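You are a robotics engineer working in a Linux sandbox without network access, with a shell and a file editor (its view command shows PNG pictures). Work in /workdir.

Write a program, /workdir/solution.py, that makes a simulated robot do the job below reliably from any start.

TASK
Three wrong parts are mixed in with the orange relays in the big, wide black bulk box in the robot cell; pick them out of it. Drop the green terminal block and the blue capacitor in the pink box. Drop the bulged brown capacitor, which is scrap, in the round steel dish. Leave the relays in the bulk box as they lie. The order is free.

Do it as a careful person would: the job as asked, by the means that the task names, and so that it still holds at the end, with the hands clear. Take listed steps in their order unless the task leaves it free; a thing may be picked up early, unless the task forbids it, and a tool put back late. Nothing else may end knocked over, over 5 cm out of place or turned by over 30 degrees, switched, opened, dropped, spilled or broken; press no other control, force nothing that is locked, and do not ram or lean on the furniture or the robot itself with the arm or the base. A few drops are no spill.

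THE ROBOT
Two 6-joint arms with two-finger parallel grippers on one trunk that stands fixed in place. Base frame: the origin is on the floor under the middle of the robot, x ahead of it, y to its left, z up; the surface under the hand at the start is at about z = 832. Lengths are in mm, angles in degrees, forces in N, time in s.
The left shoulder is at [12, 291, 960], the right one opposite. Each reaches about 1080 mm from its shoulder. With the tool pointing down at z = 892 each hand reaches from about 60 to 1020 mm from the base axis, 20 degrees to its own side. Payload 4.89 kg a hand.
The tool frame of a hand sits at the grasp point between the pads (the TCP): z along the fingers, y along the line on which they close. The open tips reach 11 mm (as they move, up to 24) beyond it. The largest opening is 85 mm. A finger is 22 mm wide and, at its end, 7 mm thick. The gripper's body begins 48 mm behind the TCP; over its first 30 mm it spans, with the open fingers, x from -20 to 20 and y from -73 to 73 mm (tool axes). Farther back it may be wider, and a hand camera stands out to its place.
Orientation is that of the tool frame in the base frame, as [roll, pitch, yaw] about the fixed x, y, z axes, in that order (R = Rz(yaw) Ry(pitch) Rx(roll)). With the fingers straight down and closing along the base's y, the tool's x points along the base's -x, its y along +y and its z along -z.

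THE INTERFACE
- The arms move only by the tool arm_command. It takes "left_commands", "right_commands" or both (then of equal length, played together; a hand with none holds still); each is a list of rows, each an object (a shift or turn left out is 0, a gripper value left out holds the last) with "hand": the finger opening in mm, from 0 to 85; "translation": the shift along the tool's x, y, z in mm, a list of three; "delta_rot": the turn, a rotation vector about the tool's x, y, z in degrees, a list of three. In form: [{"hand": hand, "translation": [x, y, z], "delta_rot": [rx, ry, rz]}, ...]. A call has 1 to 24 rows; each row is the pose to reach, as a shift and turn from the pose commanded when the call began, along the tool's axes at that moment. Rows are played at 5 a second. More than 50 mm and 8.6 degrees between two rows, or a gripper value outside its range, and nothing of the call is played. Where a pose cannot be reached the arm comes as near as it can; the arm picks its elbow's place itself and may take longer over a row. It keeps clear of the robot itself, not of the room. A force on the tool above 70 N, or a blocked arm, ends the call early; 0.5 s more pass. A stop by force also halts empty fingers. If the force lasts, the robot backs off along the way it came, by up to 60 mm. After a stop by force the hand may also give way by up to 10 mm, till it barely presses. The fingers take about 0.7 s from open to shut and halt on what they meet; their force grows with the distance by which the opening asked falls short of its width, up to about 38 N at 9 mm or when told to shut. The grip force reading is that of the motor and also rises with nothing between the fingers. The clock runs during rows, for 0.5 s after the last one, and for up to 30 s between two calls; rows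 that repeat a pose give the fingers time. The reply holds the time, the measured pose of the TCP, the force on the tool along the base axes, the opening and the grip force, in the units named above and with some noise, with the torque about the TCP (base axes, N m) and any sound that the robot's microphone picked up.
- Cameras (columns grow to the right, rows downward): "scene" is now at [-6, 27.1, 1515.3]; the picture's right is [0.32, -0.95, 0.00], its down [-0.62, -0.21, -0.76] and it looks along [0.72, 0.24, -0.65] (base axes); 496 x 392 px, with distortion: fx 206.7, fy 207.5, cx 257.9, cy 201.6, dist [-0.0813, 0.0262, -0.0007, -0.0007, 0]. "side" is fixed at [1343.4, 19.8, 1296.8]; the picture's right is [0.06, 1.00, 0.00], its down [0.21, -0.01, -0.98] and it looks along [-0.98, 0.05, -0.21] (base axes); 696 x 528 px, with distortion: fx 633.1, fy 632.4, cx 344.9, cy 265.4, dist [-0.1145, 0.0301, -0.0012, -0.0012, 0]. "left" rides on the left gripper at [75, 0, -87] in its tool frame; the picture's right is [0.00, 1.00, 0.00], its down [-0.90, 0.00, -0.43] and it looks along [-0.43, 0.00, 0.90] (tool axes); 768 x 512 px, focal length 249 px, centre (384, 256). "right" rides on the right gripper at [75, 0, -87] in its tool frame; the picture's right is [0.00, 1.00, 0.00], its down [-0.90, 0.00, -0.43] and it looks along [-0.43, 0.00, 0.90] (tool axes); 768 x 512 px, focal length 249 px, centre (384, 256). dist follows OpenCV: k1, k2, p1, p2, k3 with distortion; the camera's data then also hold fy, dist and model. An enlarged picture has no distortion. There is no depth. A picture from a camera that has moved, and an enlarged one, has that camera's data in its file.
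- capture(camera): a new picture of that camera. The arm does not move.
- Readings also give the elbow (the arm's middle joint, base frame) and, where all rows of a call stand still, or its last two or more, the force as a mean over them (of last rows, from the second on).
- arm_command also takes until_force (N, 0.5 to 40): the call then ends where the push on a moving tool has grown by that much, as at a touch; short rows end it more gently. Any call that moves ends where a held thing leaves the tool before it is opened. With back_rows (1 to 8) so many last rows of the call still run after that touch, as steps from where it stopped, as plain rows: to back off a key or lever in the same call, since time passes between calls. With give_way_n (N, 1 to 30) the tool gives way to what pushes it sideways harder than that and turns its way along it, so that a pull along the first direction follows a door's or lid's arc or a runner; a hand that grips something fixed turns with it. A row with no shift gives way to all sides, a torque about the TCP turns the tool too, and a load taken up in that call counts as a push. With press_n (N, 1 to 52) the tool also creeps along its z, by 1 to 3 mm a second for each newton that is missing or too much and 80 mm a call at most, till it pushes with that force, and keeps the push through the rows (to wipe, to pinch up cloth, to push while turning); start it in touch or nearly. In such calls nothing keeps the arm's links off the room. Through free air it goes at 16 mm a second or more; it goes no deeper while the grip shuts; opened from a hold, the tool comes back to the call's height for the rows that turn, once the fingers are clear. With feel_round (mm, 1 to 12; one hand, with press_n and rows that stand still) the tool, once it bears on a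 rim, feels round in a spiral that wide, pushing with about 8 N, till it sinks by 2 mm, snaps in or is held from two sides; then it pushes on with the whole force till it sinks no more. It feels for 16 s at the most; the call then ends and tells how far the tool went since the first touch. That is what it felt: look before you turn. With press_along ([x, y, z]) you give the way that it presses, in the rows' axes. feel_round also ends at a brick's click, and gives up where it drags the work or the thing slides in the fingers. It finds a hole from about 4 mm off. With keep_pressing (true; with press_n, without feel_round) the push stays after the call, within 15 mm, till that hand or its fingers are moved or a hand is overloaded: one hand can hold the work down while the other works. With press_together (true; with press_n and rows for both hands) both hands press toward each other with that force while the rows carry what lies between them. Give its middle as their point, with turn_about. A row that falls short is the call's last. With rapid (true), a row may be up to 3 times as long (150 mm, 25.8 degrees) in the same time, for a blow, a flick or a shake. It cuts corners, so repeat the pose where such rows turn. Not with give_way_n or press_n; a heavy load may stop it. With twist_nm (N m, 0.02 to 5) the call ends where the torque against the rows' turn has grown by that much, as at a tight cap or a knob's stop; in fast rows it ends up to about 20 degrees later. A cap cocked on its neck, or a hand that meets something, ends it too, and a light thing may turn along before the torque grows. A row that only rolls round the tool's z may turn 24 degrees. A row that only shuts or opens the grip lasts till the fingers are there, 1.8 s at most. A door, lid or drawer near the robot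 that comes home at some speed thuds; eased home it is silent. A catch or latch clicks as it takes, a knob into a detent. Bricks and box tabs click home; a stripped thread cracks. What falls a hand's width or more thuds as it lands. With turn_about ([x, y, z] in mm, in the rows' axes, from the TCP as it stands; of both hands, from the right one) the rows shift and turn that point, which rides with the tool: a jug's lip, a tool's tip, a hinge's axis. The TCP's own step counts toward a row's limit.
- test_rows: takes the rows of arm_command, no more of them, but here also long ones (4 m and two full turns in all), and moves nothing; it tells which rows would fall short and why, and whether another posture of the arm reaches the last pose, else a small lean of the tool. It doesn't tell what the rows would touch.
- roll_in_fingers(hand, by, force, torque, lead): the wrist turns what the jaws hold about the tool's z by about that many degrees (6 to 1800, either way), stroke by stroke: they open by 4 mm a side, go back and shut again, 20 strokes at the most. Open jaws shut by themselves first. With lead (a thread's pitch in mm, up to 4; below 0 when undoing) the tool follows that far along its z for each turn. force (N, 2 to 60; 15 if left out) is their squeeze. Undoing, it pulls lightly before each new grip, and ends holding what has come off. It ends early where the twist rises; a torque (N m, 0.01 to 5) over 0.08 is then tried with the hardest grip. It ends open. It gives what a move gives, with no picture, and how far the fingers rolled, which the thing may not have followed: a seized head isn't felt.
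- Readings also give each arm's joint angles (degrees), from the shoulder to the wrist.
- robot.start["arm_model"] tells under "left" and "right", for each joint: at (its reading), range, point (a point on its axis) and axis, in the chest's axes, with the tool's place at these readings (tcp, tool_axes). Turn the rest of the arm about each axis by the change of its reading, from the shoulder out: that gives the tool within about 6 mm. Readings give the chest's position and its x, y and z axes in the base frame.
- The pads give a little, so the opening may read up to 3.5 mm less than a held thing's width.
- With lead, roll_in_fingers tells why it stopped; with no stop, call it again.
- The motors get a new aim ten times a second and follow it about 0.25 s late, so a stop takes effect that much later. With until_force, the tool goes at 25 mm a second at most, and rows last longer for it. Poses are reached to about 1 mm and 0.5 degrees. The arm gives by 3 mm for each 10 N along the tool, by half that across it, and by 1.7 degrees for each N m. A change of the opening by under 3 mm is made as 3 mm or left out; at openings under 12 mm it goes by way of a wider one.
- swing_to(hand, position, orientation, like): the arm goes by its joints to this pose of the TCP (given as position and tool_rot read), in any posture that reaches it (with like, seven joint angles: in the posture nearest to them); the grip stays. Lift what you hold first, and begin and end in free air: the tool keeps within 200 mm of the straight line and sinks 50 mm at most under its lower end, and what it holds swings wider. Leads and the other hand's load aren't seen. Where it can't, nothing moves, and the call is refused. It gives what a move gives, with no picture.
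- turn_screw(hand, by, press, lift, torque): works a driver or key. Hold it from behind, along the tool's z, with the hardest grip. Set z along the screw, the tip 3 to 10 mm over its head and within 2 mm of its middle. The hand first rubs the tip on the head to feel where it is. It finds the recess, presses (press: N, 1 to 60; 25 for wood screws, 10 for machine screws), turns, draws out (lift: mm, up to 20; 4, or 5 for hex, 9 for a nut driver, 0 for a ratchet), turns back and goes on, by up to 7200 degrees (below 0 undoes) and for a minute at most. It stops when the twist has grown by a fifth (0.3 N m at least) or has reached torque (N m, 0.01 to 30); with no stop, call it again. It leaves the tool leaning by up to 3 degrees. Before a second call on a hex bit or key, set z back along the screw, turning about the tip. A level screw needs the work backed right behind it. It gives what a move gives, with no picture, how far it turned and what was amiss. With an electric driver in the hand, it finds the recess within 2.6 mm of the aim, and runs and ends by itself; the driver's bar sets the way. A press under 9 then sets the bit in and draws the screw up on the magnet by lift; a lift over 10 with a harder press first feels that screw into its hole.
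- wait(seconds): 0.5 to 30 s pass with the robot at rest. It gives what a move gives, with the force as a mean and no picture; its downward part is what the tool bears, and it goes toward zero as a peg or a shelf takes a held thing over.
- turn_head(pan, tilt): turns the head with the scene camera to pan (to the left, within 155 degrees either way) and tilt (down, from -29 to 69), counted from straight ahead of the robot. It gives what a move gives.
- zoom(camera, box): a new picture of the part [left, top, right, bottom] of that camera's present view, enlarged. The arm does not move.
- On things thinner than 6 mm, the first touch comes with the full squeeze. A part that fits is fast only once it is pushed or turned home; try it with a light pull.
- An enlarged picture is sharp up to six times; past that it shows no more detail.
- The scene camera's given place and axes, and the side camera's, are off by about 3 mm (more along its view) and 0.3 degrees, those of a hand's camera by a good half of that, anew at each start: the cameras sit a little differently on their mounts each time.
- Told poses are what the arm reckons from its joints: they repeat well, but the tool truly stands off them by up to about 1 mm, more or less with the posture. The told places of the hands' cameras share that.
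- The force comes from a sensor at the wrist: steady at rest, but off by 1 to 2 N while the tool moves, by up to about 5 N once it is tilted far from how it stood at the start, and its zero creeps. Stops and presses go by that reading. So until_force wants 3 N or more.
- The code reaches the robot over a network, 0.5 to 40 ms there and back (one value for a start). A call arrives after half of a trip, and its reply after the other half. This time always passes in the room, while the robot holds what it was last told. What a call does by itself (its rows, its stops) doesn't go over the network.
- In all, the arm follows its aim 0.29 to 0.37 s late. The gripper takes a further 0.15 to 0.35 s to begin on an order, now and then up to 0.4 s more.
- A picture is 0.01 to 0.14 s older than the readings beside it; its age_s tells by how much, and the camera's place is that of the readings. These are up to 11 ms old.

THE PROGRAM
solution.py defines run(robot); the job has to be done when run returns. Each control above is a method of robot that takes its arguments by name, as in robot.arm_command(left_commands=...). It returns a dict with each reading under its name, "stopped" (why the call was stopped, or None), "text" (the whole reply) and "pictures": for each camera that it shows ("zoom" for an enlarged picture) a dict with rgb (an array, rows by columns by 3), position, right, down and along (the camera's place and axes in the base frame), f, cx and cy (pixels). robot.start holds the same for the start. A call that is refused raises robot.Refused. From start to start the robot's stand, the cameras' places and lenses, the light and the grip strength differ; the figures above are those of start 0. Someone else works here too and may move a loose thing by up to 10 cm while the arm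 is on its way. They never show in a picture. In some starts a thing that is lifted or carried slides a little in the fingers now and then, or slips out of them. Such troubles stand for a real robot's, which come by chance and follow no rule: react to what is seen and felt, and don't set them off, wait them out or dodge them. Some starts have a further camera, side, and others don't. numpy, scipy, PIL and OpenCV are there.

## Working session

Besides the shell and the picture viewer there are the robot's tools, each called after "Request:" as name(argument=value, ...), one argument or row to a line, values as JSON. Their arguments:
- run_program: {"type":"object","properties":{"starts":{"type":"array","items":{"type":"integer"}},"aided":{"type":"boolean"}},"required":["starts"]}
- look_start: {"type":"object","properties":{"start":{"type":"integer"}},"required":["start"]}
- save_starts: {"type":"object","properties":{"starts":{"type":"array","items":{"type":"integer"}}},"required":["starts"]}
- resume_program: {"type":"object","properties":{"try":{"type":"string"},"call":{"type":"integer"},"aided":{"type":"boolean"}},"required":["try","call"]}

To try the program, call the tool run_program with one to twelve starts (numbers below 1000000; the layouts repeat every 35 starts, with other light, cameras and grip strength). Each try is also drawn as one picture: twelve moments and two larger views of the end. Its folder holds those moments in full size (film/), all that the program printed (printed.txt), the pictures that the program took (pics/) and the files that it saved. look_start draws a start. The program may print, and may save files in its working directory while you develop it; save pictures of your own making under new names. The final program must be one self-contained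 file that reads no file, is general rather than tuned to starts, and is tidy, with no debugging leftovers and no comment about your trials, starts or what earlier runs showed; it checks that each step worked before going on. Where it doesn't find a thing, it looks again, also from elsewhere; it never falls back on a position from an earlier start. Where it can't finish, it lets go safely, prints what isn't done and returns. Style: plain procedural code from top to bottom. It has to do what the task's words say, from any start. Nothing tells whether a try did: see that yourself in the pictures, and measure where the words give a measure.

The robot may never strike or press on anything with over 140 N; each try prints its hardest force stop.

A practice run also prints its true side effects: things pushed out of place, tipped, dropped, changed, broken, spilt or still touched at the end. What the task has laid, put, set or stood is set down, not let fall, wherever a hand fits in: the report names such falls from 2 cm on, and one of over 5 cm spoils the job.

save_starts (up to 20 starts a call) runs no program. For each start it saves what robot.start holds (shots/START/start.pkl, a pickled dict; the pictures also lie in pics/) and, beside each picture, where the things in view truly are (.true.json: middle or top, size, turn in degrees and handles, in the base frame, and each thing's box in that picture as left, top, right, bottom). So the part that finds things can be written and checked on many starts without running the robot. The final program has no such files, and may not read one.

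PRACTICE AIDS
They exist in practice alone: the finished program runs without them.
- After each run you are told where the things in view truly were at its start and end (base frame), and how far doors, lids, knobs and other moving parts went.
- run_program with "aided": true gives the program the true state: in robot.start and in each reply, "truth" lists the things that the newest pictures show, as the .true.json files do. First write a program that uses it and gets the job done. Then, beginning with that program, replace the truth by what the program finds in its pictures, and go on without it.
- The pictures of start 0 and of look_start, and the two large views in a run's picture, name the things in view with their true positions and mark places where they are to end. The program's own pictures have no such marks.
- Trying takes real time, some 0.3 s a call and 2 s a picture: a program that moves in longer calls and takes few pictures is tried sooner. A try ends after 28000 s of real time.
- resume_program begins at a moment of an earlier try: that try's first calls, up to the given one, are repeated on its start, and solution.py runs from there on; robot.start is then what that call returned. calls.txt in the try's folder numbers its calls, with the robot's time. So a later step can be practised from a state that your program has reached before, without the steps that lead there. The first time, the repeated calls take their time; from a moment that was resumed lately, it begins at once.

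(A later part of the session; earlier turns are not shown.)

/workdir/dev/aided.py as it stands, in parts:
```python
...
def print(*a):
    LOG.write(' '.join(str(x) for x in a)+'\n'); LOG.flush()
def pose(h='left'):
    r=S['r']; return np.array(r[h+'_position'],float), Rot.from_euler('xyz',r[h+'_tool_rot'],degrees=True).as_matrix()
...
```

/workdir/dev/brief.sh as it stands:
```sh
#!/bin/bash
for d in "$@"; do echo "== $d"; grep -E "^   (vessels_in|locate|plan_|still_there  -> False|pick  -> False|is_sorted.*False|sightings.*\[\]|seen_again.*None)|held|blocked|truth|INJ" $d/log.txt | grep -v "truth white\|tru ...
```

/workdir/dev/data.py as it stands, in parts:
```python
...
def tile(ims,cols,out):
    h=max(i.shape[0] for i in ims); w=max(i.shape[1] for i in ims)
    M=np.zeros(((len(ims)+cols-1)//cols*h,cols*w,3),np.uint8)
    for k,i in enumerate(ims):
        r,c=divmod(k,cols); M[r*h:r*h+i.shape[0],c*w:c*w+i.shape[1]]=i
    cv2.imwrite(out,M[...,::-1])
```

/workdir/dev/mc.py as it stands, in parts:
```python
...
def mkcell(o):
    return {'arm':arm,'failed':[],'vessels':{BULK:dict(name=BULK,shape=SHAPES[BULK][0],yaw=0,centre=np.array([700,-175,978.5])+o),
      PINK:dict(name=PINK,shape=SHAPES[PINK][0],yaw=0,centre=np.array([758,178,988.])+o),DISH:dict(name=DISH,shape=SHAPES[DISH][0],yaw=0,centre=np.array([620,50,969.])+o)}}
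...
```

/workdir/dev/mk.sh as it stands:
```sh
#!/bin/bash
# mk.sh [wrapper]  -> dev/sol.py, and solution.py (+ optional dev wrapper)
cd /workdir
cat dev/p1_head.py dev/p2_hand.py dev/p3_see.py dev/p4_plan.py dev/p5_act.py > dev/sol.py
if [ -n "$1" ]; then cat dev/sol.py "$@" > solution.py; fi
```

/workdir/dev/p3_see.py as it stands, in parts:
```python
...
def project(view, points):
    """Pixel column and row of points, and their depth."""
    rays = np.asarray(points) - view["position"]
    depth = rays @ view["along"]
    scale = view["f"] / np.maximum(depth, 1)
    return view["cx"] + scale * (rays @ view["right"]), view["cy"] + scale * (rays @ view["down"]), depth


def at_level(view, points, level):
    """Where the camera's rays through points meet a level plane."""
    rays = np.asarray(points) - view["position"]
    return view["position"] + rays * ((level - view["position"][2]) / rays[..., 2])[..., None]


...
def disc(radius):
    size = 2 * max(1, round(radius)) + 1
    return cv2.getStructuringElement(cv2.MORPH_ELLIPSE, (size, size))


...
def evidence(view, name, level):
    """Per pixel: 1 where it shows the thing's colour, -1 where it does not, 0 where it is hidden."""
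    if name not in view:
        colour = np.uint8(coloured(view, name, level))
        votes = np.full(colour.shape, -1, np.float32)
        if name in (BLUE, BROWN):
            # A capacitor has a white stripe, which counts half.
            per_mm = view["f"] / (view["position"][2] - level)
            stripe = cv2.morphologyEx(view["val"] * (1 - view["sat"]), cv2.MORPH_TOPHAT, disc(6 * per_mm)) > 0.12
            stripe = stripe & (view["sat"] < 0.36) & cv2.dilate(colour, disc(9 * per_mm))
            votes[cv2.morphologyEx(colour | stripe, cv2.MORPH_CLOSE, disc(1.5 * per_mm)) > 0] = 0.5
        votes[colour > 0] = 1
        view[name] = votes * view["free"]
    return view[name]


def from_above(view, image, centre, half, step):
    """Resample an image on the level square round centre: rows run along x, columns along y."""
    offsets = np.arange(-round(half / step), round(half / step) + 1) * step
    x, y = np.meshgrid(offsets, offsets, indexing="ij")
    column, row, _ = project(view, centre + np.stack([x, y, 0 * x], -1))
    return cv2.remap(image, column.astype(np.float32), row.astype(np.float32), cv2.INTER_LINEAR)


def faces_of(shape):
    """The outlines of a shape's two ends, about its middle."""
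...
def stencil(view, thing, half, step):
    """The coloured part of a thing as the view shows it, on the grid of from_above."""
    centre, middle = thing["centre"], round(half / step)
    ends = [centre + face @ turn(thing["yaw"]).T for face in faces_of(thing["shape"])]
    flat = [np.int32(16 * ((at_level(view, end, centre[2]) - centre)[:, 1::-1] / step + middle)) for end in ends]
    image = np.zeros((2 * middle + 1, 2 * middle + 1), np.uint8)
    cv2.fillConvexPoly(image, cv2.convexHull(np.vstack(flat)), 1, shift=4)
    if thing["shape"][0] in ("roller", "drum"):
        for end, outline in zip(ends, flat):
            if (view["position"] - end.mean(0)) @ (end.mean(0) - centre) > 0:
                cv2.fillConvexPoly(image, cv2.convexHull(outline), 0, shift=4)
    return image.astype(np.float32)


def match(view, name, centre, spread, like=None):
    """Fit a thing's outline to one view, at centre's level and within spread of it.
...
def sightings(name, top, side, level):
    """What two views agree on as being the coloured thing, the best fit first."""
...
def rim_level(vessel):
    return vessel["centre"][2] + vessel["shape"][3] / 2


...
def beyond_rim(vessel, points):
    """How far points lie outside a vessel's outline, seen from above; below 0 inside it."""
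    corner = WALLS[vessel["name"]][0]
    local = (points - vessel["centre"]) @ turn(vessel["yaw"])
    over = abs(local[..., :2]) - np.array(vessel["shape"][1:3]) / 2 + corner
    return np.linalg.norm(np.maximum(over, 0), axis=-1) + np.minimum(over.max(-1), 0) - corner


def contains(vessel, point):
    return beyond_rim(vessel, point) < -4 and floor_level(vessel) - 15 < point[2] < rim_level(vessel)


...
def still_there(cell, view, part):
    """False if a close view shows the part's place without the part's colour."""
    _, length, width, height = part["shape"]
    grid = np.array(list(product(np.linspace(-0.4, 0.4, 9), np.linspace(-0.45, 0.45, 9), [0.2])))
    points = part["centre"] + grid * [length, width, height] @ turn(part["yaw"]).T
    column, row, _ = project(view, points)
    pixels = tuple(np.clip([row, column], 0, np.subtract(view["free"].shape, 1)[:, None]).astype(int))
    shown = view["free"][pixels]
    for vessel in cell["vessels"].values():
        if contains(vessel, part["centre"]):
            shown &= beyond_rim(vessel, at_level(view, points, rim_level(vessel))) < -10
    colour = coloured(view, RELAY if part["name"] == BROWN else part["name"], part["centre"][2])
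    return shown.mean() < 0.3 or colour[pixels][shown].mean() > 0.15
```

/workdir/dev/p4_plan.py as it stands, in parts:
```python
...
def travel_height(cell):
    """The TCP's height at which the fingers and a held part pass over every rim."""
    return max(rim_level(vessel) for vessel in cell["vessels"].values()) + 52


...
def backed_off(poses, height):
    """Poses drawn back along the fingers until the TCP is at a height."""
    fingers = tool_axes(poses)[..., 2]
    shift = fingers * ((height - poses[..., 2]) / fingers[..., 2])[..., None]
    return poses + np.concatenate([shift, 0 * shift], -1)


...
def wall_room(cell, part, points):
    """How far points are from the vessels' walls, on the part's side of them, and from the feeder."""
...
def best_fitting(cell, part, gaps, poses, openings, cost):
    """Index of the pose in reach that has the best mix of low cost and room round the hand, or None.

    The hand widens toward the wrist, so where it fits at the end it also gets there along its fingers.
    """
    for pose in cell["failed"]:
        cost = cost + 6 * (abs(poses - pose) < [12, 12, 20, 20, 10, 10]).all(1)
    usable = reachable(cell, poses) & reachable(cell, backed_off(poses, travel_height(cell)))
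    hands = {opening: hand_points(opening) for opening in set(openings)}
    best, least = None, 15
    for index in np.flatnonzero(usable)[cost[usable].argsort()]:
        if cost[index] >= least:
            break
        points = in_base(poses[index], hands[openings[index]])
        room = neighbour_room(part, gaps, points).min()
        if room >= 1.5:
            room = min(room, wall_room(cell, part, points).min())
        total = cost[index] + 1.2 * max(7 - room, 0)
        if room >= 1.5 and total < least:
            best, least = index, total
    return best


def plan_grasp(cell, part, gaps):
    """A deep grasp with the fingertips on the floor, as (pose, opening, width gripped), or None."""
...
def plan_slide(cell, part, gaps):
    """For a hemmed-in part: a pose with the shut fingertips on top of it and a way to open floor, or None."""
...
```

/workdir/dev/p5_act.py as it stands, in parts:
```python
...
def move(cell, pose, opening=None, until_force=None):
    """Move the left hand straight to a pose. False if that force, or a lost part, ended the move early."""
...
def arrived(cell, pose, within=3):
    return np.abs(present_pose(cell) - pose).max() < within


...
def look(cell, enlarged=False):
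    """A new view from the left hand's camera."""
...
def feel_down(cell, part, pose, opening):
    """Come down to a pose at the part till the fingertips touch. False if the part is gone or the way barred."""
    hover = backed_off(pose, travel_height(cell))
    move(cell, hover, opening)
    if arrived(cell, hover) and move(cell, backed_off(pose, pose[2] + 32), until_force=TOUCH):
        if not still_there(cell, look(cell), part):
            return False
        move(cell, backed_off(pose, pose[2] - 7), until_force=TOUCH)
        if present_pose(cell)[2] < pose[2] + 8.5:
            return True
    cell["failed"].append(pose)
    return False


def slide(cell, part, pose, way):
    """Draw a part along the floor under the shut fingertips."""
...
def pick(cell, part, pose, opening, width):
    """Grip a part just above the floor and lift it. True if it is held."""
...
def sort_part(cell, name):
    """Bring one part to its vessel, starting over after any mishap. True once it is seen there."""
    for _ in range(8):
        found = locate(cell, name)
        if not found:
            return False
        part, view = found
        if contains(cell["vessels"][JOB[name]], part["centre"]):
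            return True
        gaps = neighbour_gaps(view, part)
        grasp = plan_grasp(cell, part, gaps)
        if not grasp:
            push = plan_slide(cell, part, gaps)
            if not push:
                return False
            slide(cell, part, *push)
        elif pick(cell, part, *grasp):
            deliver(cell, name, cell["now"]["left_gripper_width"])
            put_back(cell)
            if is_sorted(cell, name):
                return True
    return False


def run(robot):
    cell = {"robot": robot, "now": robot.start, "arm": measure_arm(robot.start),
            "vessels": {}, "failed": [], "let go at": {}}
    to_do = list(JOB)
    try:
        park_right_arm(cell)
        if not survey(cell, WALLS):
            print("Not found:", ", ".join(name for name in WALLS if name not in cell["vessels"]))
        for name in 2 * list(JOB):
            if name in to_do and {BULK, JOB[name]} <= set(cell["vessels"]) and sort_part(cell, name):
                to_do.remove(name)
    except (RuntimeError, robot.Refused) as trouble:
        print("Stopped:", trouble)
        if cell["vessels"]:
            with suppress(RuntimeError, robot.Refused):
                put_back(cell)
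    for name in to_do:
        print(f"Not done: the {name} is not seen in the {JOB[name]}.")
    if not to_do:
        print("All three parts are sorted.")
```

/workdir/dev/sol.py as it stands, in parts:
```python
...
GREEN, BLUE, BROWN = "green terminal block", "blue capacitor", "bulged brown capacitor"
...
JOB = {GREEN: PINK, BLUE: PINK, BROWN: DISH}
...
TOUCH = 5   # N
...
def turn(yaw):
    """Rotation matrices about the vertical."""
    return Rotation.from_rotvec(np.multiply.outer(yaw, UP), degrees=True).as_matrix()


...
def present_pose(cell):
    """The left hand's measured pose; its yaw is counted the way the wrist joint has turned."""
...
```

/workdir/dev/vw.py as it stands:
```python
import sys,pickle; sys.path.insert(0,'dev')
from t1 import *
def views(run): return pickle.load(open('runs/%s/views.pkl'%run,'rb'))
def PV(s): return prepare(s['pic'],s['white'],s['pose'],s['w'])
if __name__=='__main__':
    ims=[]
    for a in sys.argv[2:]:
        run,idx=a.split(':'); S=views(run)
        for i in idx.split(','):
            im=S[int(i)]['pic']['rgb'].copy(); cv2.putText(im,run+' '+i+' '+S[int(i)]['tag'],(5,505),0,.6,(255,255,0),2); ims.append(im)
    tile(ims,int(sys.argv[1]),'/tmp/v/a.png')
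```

```bash
cd /workdir && sed -i 's/|INJ"/|INJ|sort_part"/' dev/brief.sh; W=170 dev/brief.sh runs/014_* | grep -v vessels_in | uniq -c | sed 's/^ *1 //'
```

```text
== runs/014_start37
 locate ['green'] -> [<green [ 680.3 -120.4 951.3] yaw -92 fit 0.91 seen 1.00 err [ 0.3 -0.4 5.3]>, .] (18.1s)
 plan_grasp -> [[ 680.3 -120.4 967.8 88. 0. 0. ], 34.0, 19] (0.2s)
 INJ drop at [ 729.6 37.4 1077.1 41.3 -0.1 -0.3]
 is_sorted ['green'] -> False (5.4s)
 locate ['green'] -> [<green [720. 62. 953.7] yaw -26 fit 0.64 seen 1.00 err [-0. 0. 3.7]>, .] (28.1s)
 plan_grasp -> [[720. 62. 970.4 -26. 0. 0. ], 32.0, 19] (0.2s)
 pick -> False (12.3s)
 locate ['green'] -> [<green [720.1 62.2 953.4] yaw -26 fit 0.64 seen 1.00 err [0.1 0.2 3.4]>, .] (20.0s)
 plan_grasp -> [[720.1 62.2 969.7 64.5 0. 0. ], 36.0, 23] (0.2s)
 pick -> False (9.6s)
 locate ['green'] -> [<green [720.3 62.2 952.8] yaw -20 fit 0.64 seen 1.00 err [0.3 0.2 2.8]>, .] (18.2s)
 plan_grasp -> [[ 722. 66.9 969. -110. 0. 0. ], 36.0, 23] (0.2s)
 pick -> False (14.0s)
 seen_again -> None (0.3s)
      2  sightings ['green'] -> [] (0.4s)
 sightings ['green'] -> [] (0.3s)
      2  sightings ['green'] -> [] (0.4s)
 sightings ['green'] -> [] (0.2s)
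 sightings ['green'] -> [] (0.4s)
 locate ['green'] -> None (139.2s)
 sort_part ['green'] -> False (288.0s)
 locate ['blue '] -> [<blue [ 635.4 -160.5 950.3] yaw 0 fit 0.85 seen 1.00 err [ 1.4 -0.5 1.3]>, .] (15.6s)
 plan_grasp -> [[ 635.4 -160.5 964.5 0. 0. 0. ], 32.0, 18] (0.2s)
 INJ drop at [ 676.5 -30.6 1073.7 0.1 0.1 0.1]
 is_sorted ['blue '] -> False (6.2s)
 locate ['blue '] -> [<blue [602.7 -27.7 943.2] yaw -8 fit 0.84 seen 1.00 err [-1.3 -0.7 -1.8]>, .] (28.5s)
 plan_grasp -> [[603.3 -22.8 956.2 82.5 0. 0. ], 42.0, 28] (0.6s)
 still_there -> False (0.0s)
 pick -> False (13.4s)
 locate ['blue '] -> [<blue [603.2 -27.9 942.8] yaw -8 fit 0.84 seen 1.00 err [-0.8 -0.9 -2.2]>, .] (22.4s)
 plan_grasp -> [[603.8 -23. 955.8 82.5 0. 0. ], 42.0, 28] (0.5s)
 still_there -> False (0.0s)
 pick -> False (12.6s)
 locate ['blue '] -> [<blue [692.5 -38.6 942.4] yaw -17 fit 0.84 seen 1.00 err [-0.5 -0.6 -2.6]>, .] (19.6s)
 plan_grasp -> [[693.2 -30.5 956.7 85. -1. -12. ], 46.0, 28] (2.8s)
 still_there -> False (0.0s)
 pick -> False (13.3s)
 locate ['blue '] -> [<blue [692.6 -39.4 941.8] yaw -17 fit 0.84 seen 1.00 err [-0.4 -1.4 -3.2]>, .] (16.9s)
 plan_grasp -> [[693.3 -31.3 956.1 85. -1. -12. ], 46.0, 28] (3.3s)
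 still_there -> False (0.0s)
 pick -> False (12.2s)
 locate ['blue '] -> [<blue [692.7 -39.2 940.6] yaw -17 fit 0.83 seen 1.00 err [-0.3 -1.2 -4.4]>, .] (17.4s)
 plan_grasp -> [[693.4 -31.1 954.9 85. -1. -12. ], 46.0, 28] (2.7s)
 still_there -> False (0.0s)
 pick -> False (10.9s)
 locate ['blue '] -> [<blue [692.8 -38.6 940.9] yaw -17 fit 0.81 seen 1.00 err [-0.2 -0.6 -4.1]>, .] (17.0s)
 plan_grasp -> [[693.5 -30.5 955.2 85. -1. -12. ], 46.0, 28] (4.4s)
 still_there -> False (0.0s)
 pick -> False (14.9s)
 locate ['blue '] -> [<blue [692.5 -39.4 940.3] yaw -11 fit 0.88 seen 1.00 err [-0.5 -1.4 -4.7]>, .] (16.9s)
 plan_grasp -> [[692.4 -31.2 954.6 -89. 0.2 -12. ], 46.0, 28] (3.7s)
 sort_part ['blue '] -> True (344.0s)
 locate ['bulge'] -> [<bulge [ 689.7 -185.2 950.3] yaw -1 fit 0.93 seen 1.00 err [ 0.7 -0.2 1.3]>, .] (31.3s)
 plan_grasp -> [[ 691.4 -185.3 966.2 -1. 12. -0.2], 32.0, 18] (0.2s)
 INJ drop at [ 629.9 0.7 1075. -0.5 2.6 -0. ]
 is_sorted ['bulge'] -> False (5.9s)
 locate ['bulge'] -> [<bulge [760.6 3.7 941.7] yaw -0 fit 0.86 seen 1.00 err [-1.4 1.7 -3.3]>, .] (28.0s)
 plan_grasp -> [[760.6 3.7 954.7 89.5 0. 0. ], 42.0, 28] (0.3s)
 sort_part ['bulge'] -> True (175.3s)
 locate ['green'] -> [<green [719.9 62.3 954.2] yaw -26 fit 0.65 seen 1.00 err [-0.1 0.3 4.2]>, .] (34.1s)
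 plan_grasp -> [[719.9 62.3 970.2 141.5 0. 0. ], 38.0, 19] (0.2s)
 pick -> False (21.7s)
 locate ['green'] -> [<green [719.6 62.2 953.3] yaw -20 fit 0.64 seen 1.00 err [-0.4 0.2 3.3]>, .] (23.6s)
 plan_grasp -> [[718.5 62.6 971.7 -20. -11.3 4.1], 32.0, 19] (0.2s)
 sort_part ['green'] -> True (124.5s)
== runs/014_start38
 locate ['green'] -> [<green [680.1 -71.2 946.9] yaw -90 fit 0.90 seen 1.00 err [ 0.1 -1.2 0.9]>, .] (17.3s)
 plan_grasp -> [[680.1 -71.2 963.4 90. 0. 0. ], 34.0, 19] (0.2s)
 INJ drop at [ 726.7 82.2 1073.7 42.2 -0.1 -0.1]
 is_sorted ['green'] -> False (4.5s)
 sightings ['green'] -> [] (0.9s)
 sightings ['green'] -> [] (1.0s)
      2  sightings ['green'] -> [] (0.6s)
 locate ['green'] -> [<green [679.1 34.2 941.1] yaw 8 fit 0.65 seen 1.00 err [ 0.1 -2.8 -0.9]>, .] (98.8s)
 plan_grasp -> [[679.1 34.2 957.4 -82. 0. 0. ], 36.0, 23] (0.2s)
 sort_part ['green'] -> True (182.9s)
 locate ['blue '] -> [<blue [ 634.9 -112.3 949.4] yaw 0 fit 0.93 seen 1.00 err [ 0.9 -2.3 0.4]>, .] (19.4s)
 plan_grasp -> [[ 634.9 -112.3 963.6 0. 0. 0. ], 32.0, 18] (0.3s)
 INJ drop at [ 715.5 142.6 1073.4 -0.1 -0. -0.2]
 is_sorted ['blue '] -> False (4.9s)
 locate ['blue '] -> [<blue [717.9 140.7 946. ] yaw -2 fit 0.92 seen 1.00 err [ 2.9 -1.3 -7. ]>, .] (16.7s)
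 plan_grasp -> [[718.1 145.7 959. 88. 0. 0. ], 42.0, 28] (0.5s)
 pick -> False (11.6s)
 locate ['blue '] -> [<blue [718. 140.7 945.2] yaw 2 fit 0.93 seen 1.00 err [ 3. -1.3 -7.8]>, .] (20.0s)
 plan_grasp -> [[ 718. 140.7 957.7 -100. 0. 0. ], 46.0, 28] (0.6s)
 pick -> False (13.3s)
 locate ['blue '] -> [<blue [719.2 142.5 945.8] yaw 2 fit 0.91 seen 1.00 err [ 4.2 0.5 -7.2]>, .] (20.0s)
 plan_grasp -> [[719.2 142.5 958.3 67.5 0. 0. ], 46.0, 28] (1.0s)
 pick -> False (15.2s)
 locate ['blue '] -> [<blue [718.2 141. 946.8] yaw 2 fit 0.91 seen 1.00 err [ 3.2 -1. -6.2]>, .] (22.1s)
 plan_grasp -> [[718.2 141. 959.3 -76. 0. 0. ], 46.0, 28] (1.7s)
 pick -> False (19.7s)
 locate ['blue '] -> [<blue [718.3 140.7 945.9] yaw -2 fit 0.92 seen 1.00 err [ 3.3 -1.3 -7.1]>, .] (26.3s)
 plan_grasp -> [[718.3 138.8 960.7 88. -0.4 -12. ], 42.0, 28] (1.1s)
 pick -> False (14.9s)
 locate ['blue '] -> [<blue [718.2 140.9 945.7] yaw 2 fit 0.92 seen 1.00 err [ 3.2 -1.1 -7.3]>, .] (20.8s)
 plan_grasp -> [[718.3 139. 960.6 -88. 0.4 -12. ], 42.0, 28] (1.9s)
 still_there -> False (0.0s)
 pick -> False (15.0s)
 locate ['blue '] -> [<blue [717.9 140.7 944.8] yaw 2 fit 0.92 seen 1.00 err [ 2.9 -1.3 -8.2]>, .] (22.6s)
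 plan_grasp -> [[718. 138.7 959.6 -88. 0.4 -12. ], 42.0, 28] (1.9s)
 still_there -> False (0.0s)
 pick -> False (14.9s)
 sort_part ['blue '] -> False (312.7s)
 locate ['bulge'] -> [<bulge [ 689.8 -137. 949.4] yaw -1 fit 0.91 seen 1.00 err [ 0.8 -2. 0.4]>, .] (17.1s)
 plan_grasp -> [[ 688.2 -137. 964.6 -1. 6. -0.1], 32.0, 18] (0.2s)
 INJ drop at [ 669.1 -105.4 1072.9 -0.9 5.4 0. ]
 is_sorted ['bulge'] -> False (5.3s)
 locate ['bulge'] -> [<bulge [ 669. -106.9 949.4] yaw 1 fit 0.90 seen 1.00 err [-0. -1.9 0.4]>, .] (16.2s)
 plan_grasp -> [[ 669. -106.9 963.6 1. 0. 0. ], 32.0, 18] (0.2s)
 sort_part ['bulge'] -> True (115.2s)
 locate ['blue '] -> [<blue [717.7 140.8 946.4] yaw 2 fit 0.91 seen 1.00 err [ 2.7 -1.2 -6.6]>, .] (26.3s)
 plan_grasp -> [[717.8 138.8 961.2 -88. 0.4 -12. ], 42.0, 28] (2.0s)
 still_there -> False (0.0s)
 pick -> False (28.0s)
 locate ['blue '] -> [<blue [717.9 141.2 946.9] yaw 2 fit 0.92 seen 1.00 err [ 2.9 -0.8 -6.1]>, .] (40.8s)
 plan_grasp -> [[717.9 139.2 961.7 -88.5 0.3 -12. ], 42.0, 28] (2.0s)
 still_there -> False (0.0s)
 pick -> False (20.1s)
 locate ['blue '] -> [<blue [717.8 140.8 945.5] yaw -2 fit 0.92 seen 1.00 err [ 2.8 -1.2 -7.5]>, .] (38.2s)
 plan_grasp -> [[717.8 138.8 960.3 -92. -0.4 -12. ], 42.0, 28] (1.3s)
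 still_there -> False (0.0s)
 pick -> False (21.1s)
 locate ['blue '] -> [<blue [717.8 141. 945.9] yaw 2 fit 0.92 seen 1.00 err [ 2.8 -1. -7.1]>, .] (38.6s)
 plan_grasp -> [[717.9 139. 960.7 -88. 0.4 -12. ], 42.0, 28] (2.1s)
 still_there -> False (0.0s)
 pick -> False (26.3s)
 locate ['blue '] -> [<blue [718.1 140.9 946.1] yaw -2 fit 0.92 seen 1.00 err [ 3.1 -1.1 -6.9]>, .] (24.9s)
 plan_grasp -> [[718. 138.9 960.9 -92. -0.4 -12. ], 42.0, 28] (1.4s)
 still_there -> False (0.0s)
 pick -> False (16.1s)
 locate ['blue '] -> [<blue [717.8 141. 945.8] yaw 2 fit 0.93 seen 1.00 err [ 2.8 -1. -7.2]>, .] (26.0s)
 plan_grasp -> [[717.9 139. 960.6 -88. 0.4 -12. ], 42.0, 28] (1.9s)
 still_there -> False (0.0s)
 pick -> False (16.4s)
 locate ['blue '] -> [<blue [718.1 140.7 945.9] yaw -2 fit 0.91 seen 1.00 err [ 3.1 -1.3 -7.1]>, .] (27.5s)
 plan_grasp -> [[718. 138.8 960.7 -92. -0.4 -12. ], 42.0, 28] (1.1s)
 still_there -> False (0.0s)
 pick -> False (16.4s)
 locate ['blue '] -> [<blue [718.3 140.7 945.3] yaw 3 fit 0.92 seen 1.00 err [ 3.3 -1.3 -7.7]>, .] (25.2s)
 plan_grasp -> [[718.5 138.7 960.1 -87. 0.6 -12. ], 42.0, 28] (2.4s)
 still_there -> False (0.0s)
 pick -> False (17.1s)
 sort_part ['blue '] -> False (423.6s)
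== runs/014_start39
 locate ['green'] -> [<green [ 732.9 -169.9 947.3] yaw -90 fit 0.92 seen 1.00 err [2.9 0.1 1.3]>, .] (19.1s)
 plan_grasp -> [[ 733.1 -171.2 965.1 102. 2.5 -11.7], 38.0, 19] (0.3s)
 INJ drop at [ 786.5 23.1 1073.4 36.6 0.7 -4.5]
 is_sorted ['green'] -> False (4.8s)
 locate ['green'] -> [<green [848.6 57.6 957.3] yaw -1 fit 0.77 seen 1.00 err [1.6 0.6 2.3]>, .] (25.2s)
 plan_grasp -> [[845.6 50.9 973.6 89. 10.1 5.8], 36.0, 19] (1.5s)
 sort_part ['green'] -> True (108.9s)
 locate ['blue '] -> [<blue [ 687.3 -210.3 949.8] yaw 0 fit 0.92 seen 1.00 err [ 3.3 -0.3 0.8]>, .] (11.9s)
 plan_grasp -> [[ 689. -210.3 965.7 -180. 12. 0. ], 32.0, 18] (0.2s)
 INJ drop at [ 704.6 -105.8 1074.3 -124.1 8.4 0.3]
 is_sorted ['blue '] -> False (4.0s)
 locate ['blue '] -> [<blue [ 632.6 -310.2 949.8] yaw -94 fit 0.86 seen 1.00 err [ 2.6 -1.2 0.8]>, .] (19.5s)
 plan_grasp -> None (0.4s)
 plan_slide -> [[ 644.9 -306.7 982.7 -30. -14. -35. ], [-0.3 35. 0. ]] (3.0s)
 locate ['blue '] -> [<blue [ 630.2 -289.3 949.8] yaw -89 fit 0.85 seen 1.00 err [ 3.2 -1.3 0.8]>, .] (18.0s)
 plan_grasp -> None (0.6s)
 plan_slide -> [[ 640.7 -285.8 982.7 -30. -14. -35. ], [13.5 32.9 0. ]] (3.3s)
 locate ['blue '] -> [<blue [ 633.1 -274.3 949.8] yaw -88 fit 0.88 seen 1.00 err [ 3.1 -0.3 0.8]>, .] (16.1s)
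 plan_grasp -> None (1.5s)
 plan_slide -> [[ 642.4 -270.9 982.7 -30. -14. -35. ], [25.3 26.9 0. ]] (3.0s)
 locate ['blue '] -> [<blue [ 636.9 -266.7 949.8] yaw -89 fit 0.91 seen 1.00 err [ 2.9 -0.7 0.8]>, .] (16.8s)
 plan_grasp -> None (1.9s)
 plan_slide -> [[ 643. -267.3 984.4 -15. 0. -21. ], [25.3 26.9 0. ]] (1.5s)
 locate ['blue '] -> [<blue [ 640.4 -260.2 949.8] yaw -83 fit 0.88 seen 1.00 err [ 2.4 -1.2 0.8]>, .] (18.4s)
 plan_grasp -> None (1.8s)
 plan_slide -> [[ 645.7 -264.2 984.1 -15. 0. -14. ], [30.3 22.9 0. ]] (0.4s)
 locate ['blue '] -> [<blue [ 645.2 -254.8 949.8] yaw -85 fit 0.89 seen 1.00 err [ 2.2 -0.8 0.8]>, .] (16.9s)
 plan_grasp -> None (1.7s)
 plan_slide -> [[ 650.6 -258.7 984.1 -15. 0. -14. ], [30.2 22.8 0. ]] (0.4s)
 locate ['blue '] -> [<blue [ 649.5 -249.4 949.8] yaw -85 fit 0.86 seen 1.00 err [ 2.5 -1.4 0.8]>, .] (15.5s)
 plan_grasp -> [[ 649.2 -246.3 967.3 5. 0.9 -10. ], 44.0, 28] (1.3s)
 sort_part ['blue '] -> True (402.5s)
 locate ['bulge'] -> [<bulge [ 742.3 -235.6 949.8] yaw -1 fit 0.89 seen 1.00 err [ 3.3 -0.6 0.8]>, .] (15.8s)
 plan_grasp -> [[ 740.4 -235.6 966.4 -181. 24. -0.4], 32.0, 18] (0.2s)
 INJ drop at [ 689.2 -203.1 1073.1 -157.1 20.9 -0.6]
 is_sorted ['bulge'] -> False (4.9s)
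 locate ['bulge'] -> [<bulge [ 697.2 -203.8 949.8] yaw 19 fit 0.91 seen 1.00 err [2.2 1.2 0.8]>, .] (21.7s)
 plan_grasp -> [[ 696.2 -200.9 967.6 19. 3.3 -9.5], 32.0, 18] (0.2s)
 sort_part ['bulge'] -> True (151.9s)
```

```bash
cd /workdir && cat > dev/t17.py <<'EOF'
import sys,re; sys.path.insert(0,'dev')
from vw import *
ims=[]
def add(run,j,name,crop=150):
    s=views(run)[j]; v=PV(s); t=[t for t in s['truth'] if t['name']==name][0]; c=np.array(t['centre'],float)
    u,w,_=project(v,c); u,w=int(np.clip(u,crop,768-crop)),int(np.clip(w,crop*2//3,512-crop*2//3))
    im=v['rgb'].copy(); m=im.copy(); e=evidence(v,name,c[2]); m[e>0.75]=(255,0,255); m[(e>0)&(e<.75)]=(255,255,0); m[~v['free']]//=2
    a,b,_=project(v,c); cv2.circle(m,(int(a),int(b)),3,(255,0,0),-1)
    a,b=int(a),int(b); print(run,j,c,t['yaw'],t['tilt'],s['pose'],[np.round(float(np.median(v[k][b-3:b+4,a-3:a+4])),2) for k in ('hue','sat','val')])
    for x in (im,m): ims.append(cv2.resize(x[w-crop*2//3:w+crop*2//3,u-crop:u+crop],(375,250)))
for run,name,which in (('014_start37',BLUE,(0,2)),('014_start38',BLUE,(0,))):
    L=open('runs/%s/log.txt'%run).read(); J=[int(x) for x in re.findall(r'look (\d+) feel_down<pick\n\s+still_there  -> False',L)]
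    for k in which: add(run,J[k],name)
for run,name,pat in (('014_start37',GREEN,r'720\. +62'),('014_start38',GREEN,r'679\.1 +34'),('014_start38',BLUE,r'717\.9 +140')):
    L=open('runs/%s/log.txt'%run).read(); j=int(re.findall(r'look (\d+) look_at<locate\n[^\n]*\n +locate [^\n]*'+pat,L)[0])
    add(run,j-1,name); add(run,j,name)
tile(ims,4,'/tmp/v/a.png')
EOF
python3 dev/t17.py | sed 's/np.float64//g'
```

```text
014_start37 59 [604. -27. 945.] 83.0 90 [603.4 -22.9 987.6  82.3   0.    0.1] [(11.06), (0.89), (0.05)]
014_start37 69 [693. -38. 945.] 83.0 90 [694.8 -23.9 987.9  85.   -1.1 -12.1] [(11.44), (0.84), (0.04)]
014_start38 64 [715. 142. 953.] 90.0 90 [718.  146.4 992.9 -88.1   0.2 -12. ] [(339.5), (0.33), (0.55)]
014_start37 10 [720.  62. 950.] -22.0 90 [ 679.   169.9 1077.6   60.1    0.     0.1] [(124.87), (0.34), (0.63)]
014_start37 11 [720.  62. 950.] -22.0 90 [ 757.3  125.8 1078.4   60.1   -0.2    0.2] [(66.98), (0.11), (0.64)]
014_start38 26 [679.  37. 942.] -174.0 90 [ 641.6  144.4 1072.6   59.7    0.    -0.1] [(57.86), (0.1), (0.94)]
014_start38 27 [679.  37. 942.] -174.0 90 [ 718.4   97.7 1072.4   60.1   -0.2    0.1] [(32.54), (0.1), (0.77)]
014_start38 37 [715. 142. 953.] 90.0 90 [ 670.7  243.5 1073.2   59.8   -0.4   -0.1] [(203.95), (0.37), (0.87)]
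014_start38 38 [715. 142. 953.] 90.0 90 [ 752.5  206.8 1073.6   59.7    0.1    0.1] [(204.69), (0.35), (0.82)]
```

View /tmp/v/a.png

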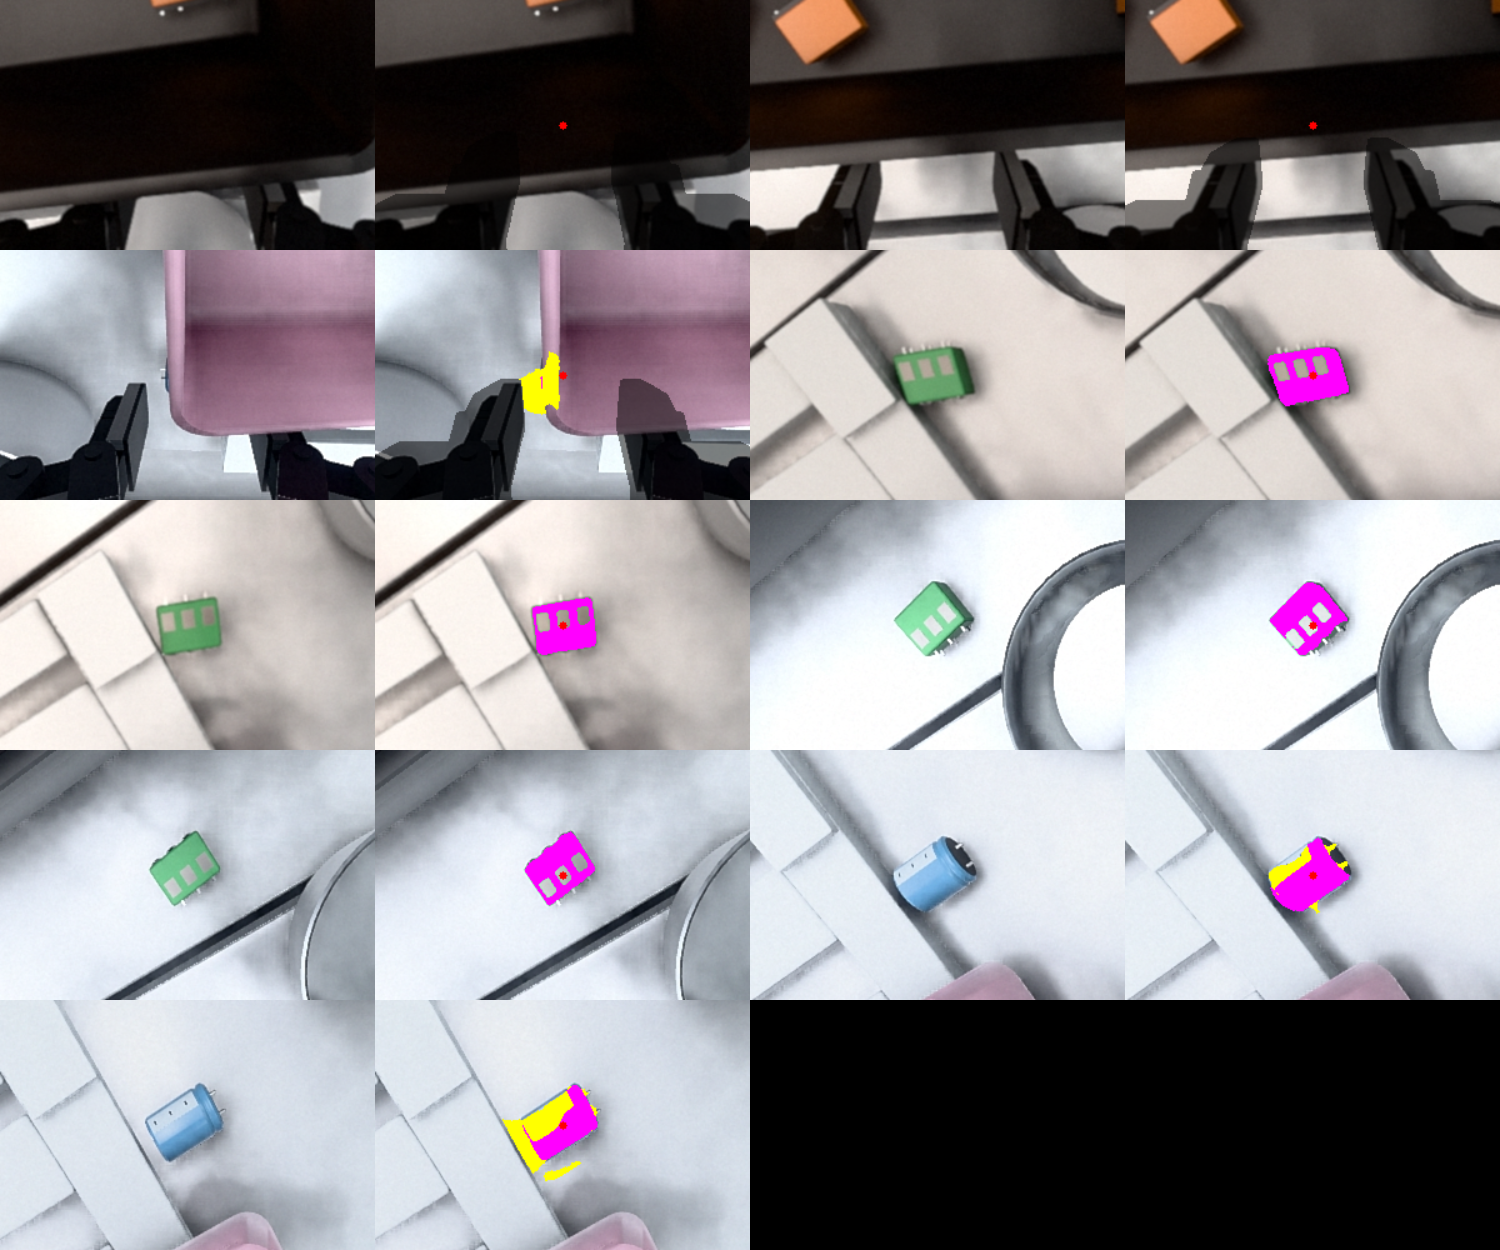

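```bash
cd /workdir && cat > dev/t18.py <<'EOF'
# stereo errors over all stored locate pairs
import sys; sys.path.insert(0,'dev')
from vw import *
from multiprocessing import Pool
def one(run):
    out=[]; S=views(run.split('/')[-1]); seen=set()
    for j,s in enumerate(S):
        if s['tag']=='look_at<locate' and S[j-1]['tag']=='look_at<locate' and (j+1==len(S) or S[j+1]['tag']!='look_at<locate'):
            for name in JOB:
                t=[t for t in s['truth'] if t['name']==name][0]; c=np.array(t['centre'],float)
                if np.linalg.norm(s['pic']['position'][:2]-c[:2])>25 or tuple(c) in seen: continue
                seen.add(tuple(c)); r=sightings(name,PV(s),PV(S[j-1]),949)
                out.append((name[:5],r[0]['centre']-c if r else np.full(3,99),r[0]['fit'] if r else 0,r[0]['shape'] if r else 0,run[5:],j,c))
    return out
with Pool(2) as p: R=sum(p.map(one,sorted(glob.glob('runs/01[1-9]*')+glob.glob('runs/0[2-9]*')),1),[])
for n in JOB:
    r=[x for x in R if x[0]==n[:5]]; E=np.array([x[1] for x in r]); print(n,len(r),'z',np.percentile(E[:,2],[0,25,50,75,100]),'xy max',abs(E[:,:2]).max(0),'fit',np.percentile([x[2]*100 for x in r],[0,25,50]))
    for x in sorted(r,key=lambda x:x[2])[:2]: print('    ',*x)
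EOF
python3 dev/t18.py
python3 - <<'EOF'
def sub(p,a,b):
    s=open(p).read(); assert s.count(a)==1,(p,a,s.count(a)); open(p,'w').write(s.replace(a,b))
sub('dev/p3_see.py','''        if name in (BLUE, BROWN):
            # A capacitor has a white stripe, which counts half.
''','''        if name in JOB:
            # A capacitor's white stripe and a block's metal windows count half.
''')
sub('dev/p3_see.py','cv2.MORPH_CLOSE, disc(1.5 * per_mm))','cv2.MORPH_CLOSE, disc(2 * per_mm))')
sub('dev/p3_see.py','''    centre, middle = thing["centre"], round(half / step)
    ends = [centre + face @ turn(thing["yaw"]).T for face in faces_of(thing["shape"])]
    flat = [np.int32(16 * ((at_level(view, end, centre[2]) - centre)[:, 1::-1] / step + middle)) for end in ends]
    image = np.zeros((2 * middle + 1, 2 * middle + 1), np.uint8)
    cv2.fillConvexPoly(image, cv2.convexHull(np.vstack(flat)), 1, shift=4)
    if thing["shape"][0] in ("roller", "drum"):
        for end, outline in zip(ends, flat):
            if (view["position"] - end.mean(0)) @ (end.mean(0) - centre) > 0:
                cv2.fillConvexPoly(image, cv2.convexHull(outline), 0, shift=4)
''','''    centre, middle = thing["centre"], round(half / step)
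    ends = [centre + face @ turn(thing["yaw"]).T for face in faces_of(thing["shape"])]
    patches = [(np.vstack(ends), 1)]
    if thing["shape"][0] in ("roller", "drum"):
        # A capacitor's sleeve leaves the middle of its ends bare.
        patches += [(0.75 * end + 0.25 * end.mean(0), 0) for end in ends
                    if (view["position"] - end.mean(0)) @ (end.mean(0) - centre) > 0]
    image = np.zeros((2 * middle + 1, 2 * middle + 1), np.uint8)
    for points, value in patches:
        flat = (at_level(view, points, centre[2]) - centre)[:, 1::-1] / step + middle
        cv2.fillConvexPoly(image, cv2.convexHull(np.int32(16 * flat)), value, shift=4)
''')
sub('dev/p3_see.py','''    shown = view["free"][pixels]
    for vessel in cell["vessels"].values():
        if contains(vessel, part["centre"]):
            shown &= beyond_rim(vessel, at_level(view, points, rim_level(vessel))) < -10
''','''    shown = view["free"][pixels] & (wall_room(cell, part, np.linspace(points, view["position"], 40)).min(0) > 3)
''')
sub('dev/p4_plan.py','''    for pose in cell["failed"]:
        cost = cost + 6 * (abs(poses - pose) < [12, 12, 20, 20, 10, 10]).all(1)
''','''    for centre, yaw in cell["failed"]:
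        if np.linalg.norm(centre[:2] - part["centre"][:2]) < 6:
            cost = cost + 5 * (abs((poses[:, 3] - yaw + 90) % 180 - 90) < 30)
''')
sub('dev/p5_act.py','''    hover = backed_off(pose, travel_height(cell))
    move(cell, hover, opening)
    if arrived(cell, hover) and move(cell, backed_off(pose, pose[2] + 32), until_force=TOUCH):
        if not still_there(cell, look(cell), part):
            return False
        move(cell, backed_off(pose, pose[2] - 7), until_force=TOUCH)
        if present_pose(cell)[2] < pose[2] + 8.5:
            return True
    cell["failed"].append(pose)
    return False
''','''    hover = backed_off(pose, travel_height(cell))
    move(cell, hover, opening)
    if not arrived(cell, hover) or not move(cell, backed_off(pose, pose[2] + 32), until_force=TOUCH):
        return False
    if not still_there(cell, look(cell), part):
        return False
    move(cell, backed_off(pose, pose[2] - 7), until_force=TOUCH)
    return present_pose(cell)[2] < pose[2] + 8.5
''')
sub('dev/p5_act.py','''            cell["failed"].append(pose)
''','')
sub('dev/p5_act.py','''        grasp = plan_grasp(cell, part, gaps)
        if not grasp:
            push = plan_slide(cell, part, gaps)
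            if not push:
                return False
            slide(cell, part, *push)
        elif pick(cell, part, *grasp):
''','''        grasp = plan_grasp(cell, part, gaps)
        plan = grasp or plan_slide(cell, part, gaps)
        if not plan:
            return False
        cell["tried"].append((part["centre"], plan[0][3]))
        if not grasp:
            slide(cell, part, *plan)
        elif pick(cell, part, *grasp):
''')
sub('dev/p5_act.py','"failed": []','"tried": []')
sub('dev/p5_act.py','for _ in range(8):','for _ in range(10):')
sub('dev/p4_plan.py','cell["failed"]','cell["tried"]')
sub('dev/mc.py',"'failed'","'tried'")
EOF
dev/mk.sh; python3 dev/t18.py
```

```text
green terminal block 15 z [-8.2  0.9  2.2  2.9 99. ] xy max [99. 99.] fit [ 0.  89.1 91. ]
     green [99 99 99] 0 0 014_start38 11 [679.  37. 942.]
     green [-0.1  0.   3.2] 0.6436233611442194 ('block', 23, 19, 13) 014_start37 11 [720.  62. 950.]
blue capacitor 25 z [-7.3 -3.8 -2.1 -0.6  0.7] xy max [3.3 2.3] fit [83.6 87.8 90.4]
     blue  [-0.4 -0.6 -2.1] 0.8359173126614987 ('roller', 28, 18, 18) 014_start37 68 [693. -38. 945.]
     blue  [ 3.2 -0.8 -0. ] 0.8426678067550235 ('roller', 28, 18, 18) 014_start39 26 [ 627. -288.  949.]
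bulged brown capacitor 13 z [-6.8 -4.2 -3.7 -2.5 -1. ] xy max [3.3 2. ] fit [85.7 90.  91.3]
     bulge [-1.4  1.7 -3.7] 0.8573724387304138 ('roller', 28, 18, 18) 014_start37 99 [762.   2. 945.]
     bulge [ 1.   0.9 -1. ] 0.8807378807378807 ('roller', 28, 18, 18) 011_start19 16 [ 689. -185.  949.]
green terminal block 15 z [-6.6 -0.2  0.7  1.8  7. ] xy max [2.5 2.6] fit [76.1 91.8 93.5]
     green [-0.3 -2.6 -0.3] 0.7610312345066931 ('block', 19, 13, 23) 014_start38 11 [679.  37. 942.]
     green [ 2.5 -2.4 -3.3] 0.8571428571428571 ('block', 19, 13, 23) 014_start39 11 [847.  57. 955.]
blue capacitor 25 z [-8.2 -3.2 -1.7 -0.5  1. ] xy max [3.2 2.3] fit [83.9 88.1 90.9]
     blue  [-0.4 -1.2 -1.7] 0.8394004282655246 ('roller', 28, 18, 18) 014_start37 68 [693. -38. 945.]
     blue  [-1.1 -0.9 -2.1] 0.853595890410959 ('roller', 28, 18, 18) 014_start37 58 [604. -27. 945.]
bulged brown capacitor 13 z [-6.8 -3.7 -3.1 -2.6 -0.7] xy max [3.3 2. ] fit [87.3 90.7 91.2]
     bulge [-2.3  1.1 -3.2] 0.8732747804265998 ('roller', 28, 18, 18) 014_start37 99 [762.   2. 945.]
     bulge [ 1.   0.9 -1. ] 0.8799313893653516 ('roller', 28, 18, 18) 011_start19 16 [ 689. -185.  949.]
```

```bash
cd /workdir && cat > dev/t19.py <<'EOF'
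import sys; sys.path.insert(0,'dev')
from vw import *
ims=[]
for run,j,name in (('014_start38',11,GREEN),('014_start39',11,GREEN),('014_start37',11,GREEN),('014_start38',38,BLUE)):
    S=views(run); top,side=PV(S[j]),PV(S[j-1]); t=[t for t in S[j]['truth'] if t['name']==name][0]; c=np.array(t['centre'],float)
    th=sightings(name,top,side,949)[0]; print(run,t,th['shape'],th['centre'],th['yaw'])
    for v in (top,side):
        m=match(v,name,th['centre'],7,th)
        im=from_above(v,v['rgb'],m['centre'],24,.25).copy(); e=from_above(v,evidence(v,name,c[2]),m['centre'],24,.25)
        e=np.dstack([np.uint8(127+127*e)]*3).copy(); st=np.uint8(stencil(v,m,24,.25)); cs,_=cv2.findContours(st,cv2.RETR_LIST,cv2.CHAIN_APPROX_NONE)
        cv2.drawContours(e,cs,-1,(255,0,0),1); ims+=[im,e]
tile(ims,8,'/tmp/v/a.png')
EOF
python3 dev/t19.py
```

```text
014_start38 {'name': 'green terminal block', 'centre': [679.0, 37.0, 942.0], 'size': [23.0, 13.0, 20.0], 'yaw': -174.0, 'tilt': 90, 'foot_top_z': [936.0, 949.0]} ('block', 19, 13, 23) [678.7  34.4 941.7] 9.5
014_start39 {'name': 'green terminal block', 'centre': [847.0, 57.0, 955.0], 'size': [23.0, 13.0, 20.0], 'yaw': -99.0, 'tilt': 90, 'foot_top_z': [944.0, 967.0]} ('block', 19, 13, 23) [849.5  54.6 951.7] -89
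014_start37 {'name': 'green terminal block', 'centre': [720.0, 62.0, 950.0], 'size': [23.0, 13.0, 20.0], 'yaw': -22.0, 'tilt': 90, 'foot_top_z': [944.0, 957.0]} ('block', 23, 19, 13) [721.3  61.9 951.4] -20
014_start38 {'name': 'blue capacitor', 'centre': [715.0, 142.0, 953.0], 'size': [18.0, 18.0, 28.0], 'yaw': 90.0, 'tilt': 90, 'foot_top_z': [942.0, 964.0]} ('roller', 28, 18, 18) [717.9 140.7 946. ] -2
```

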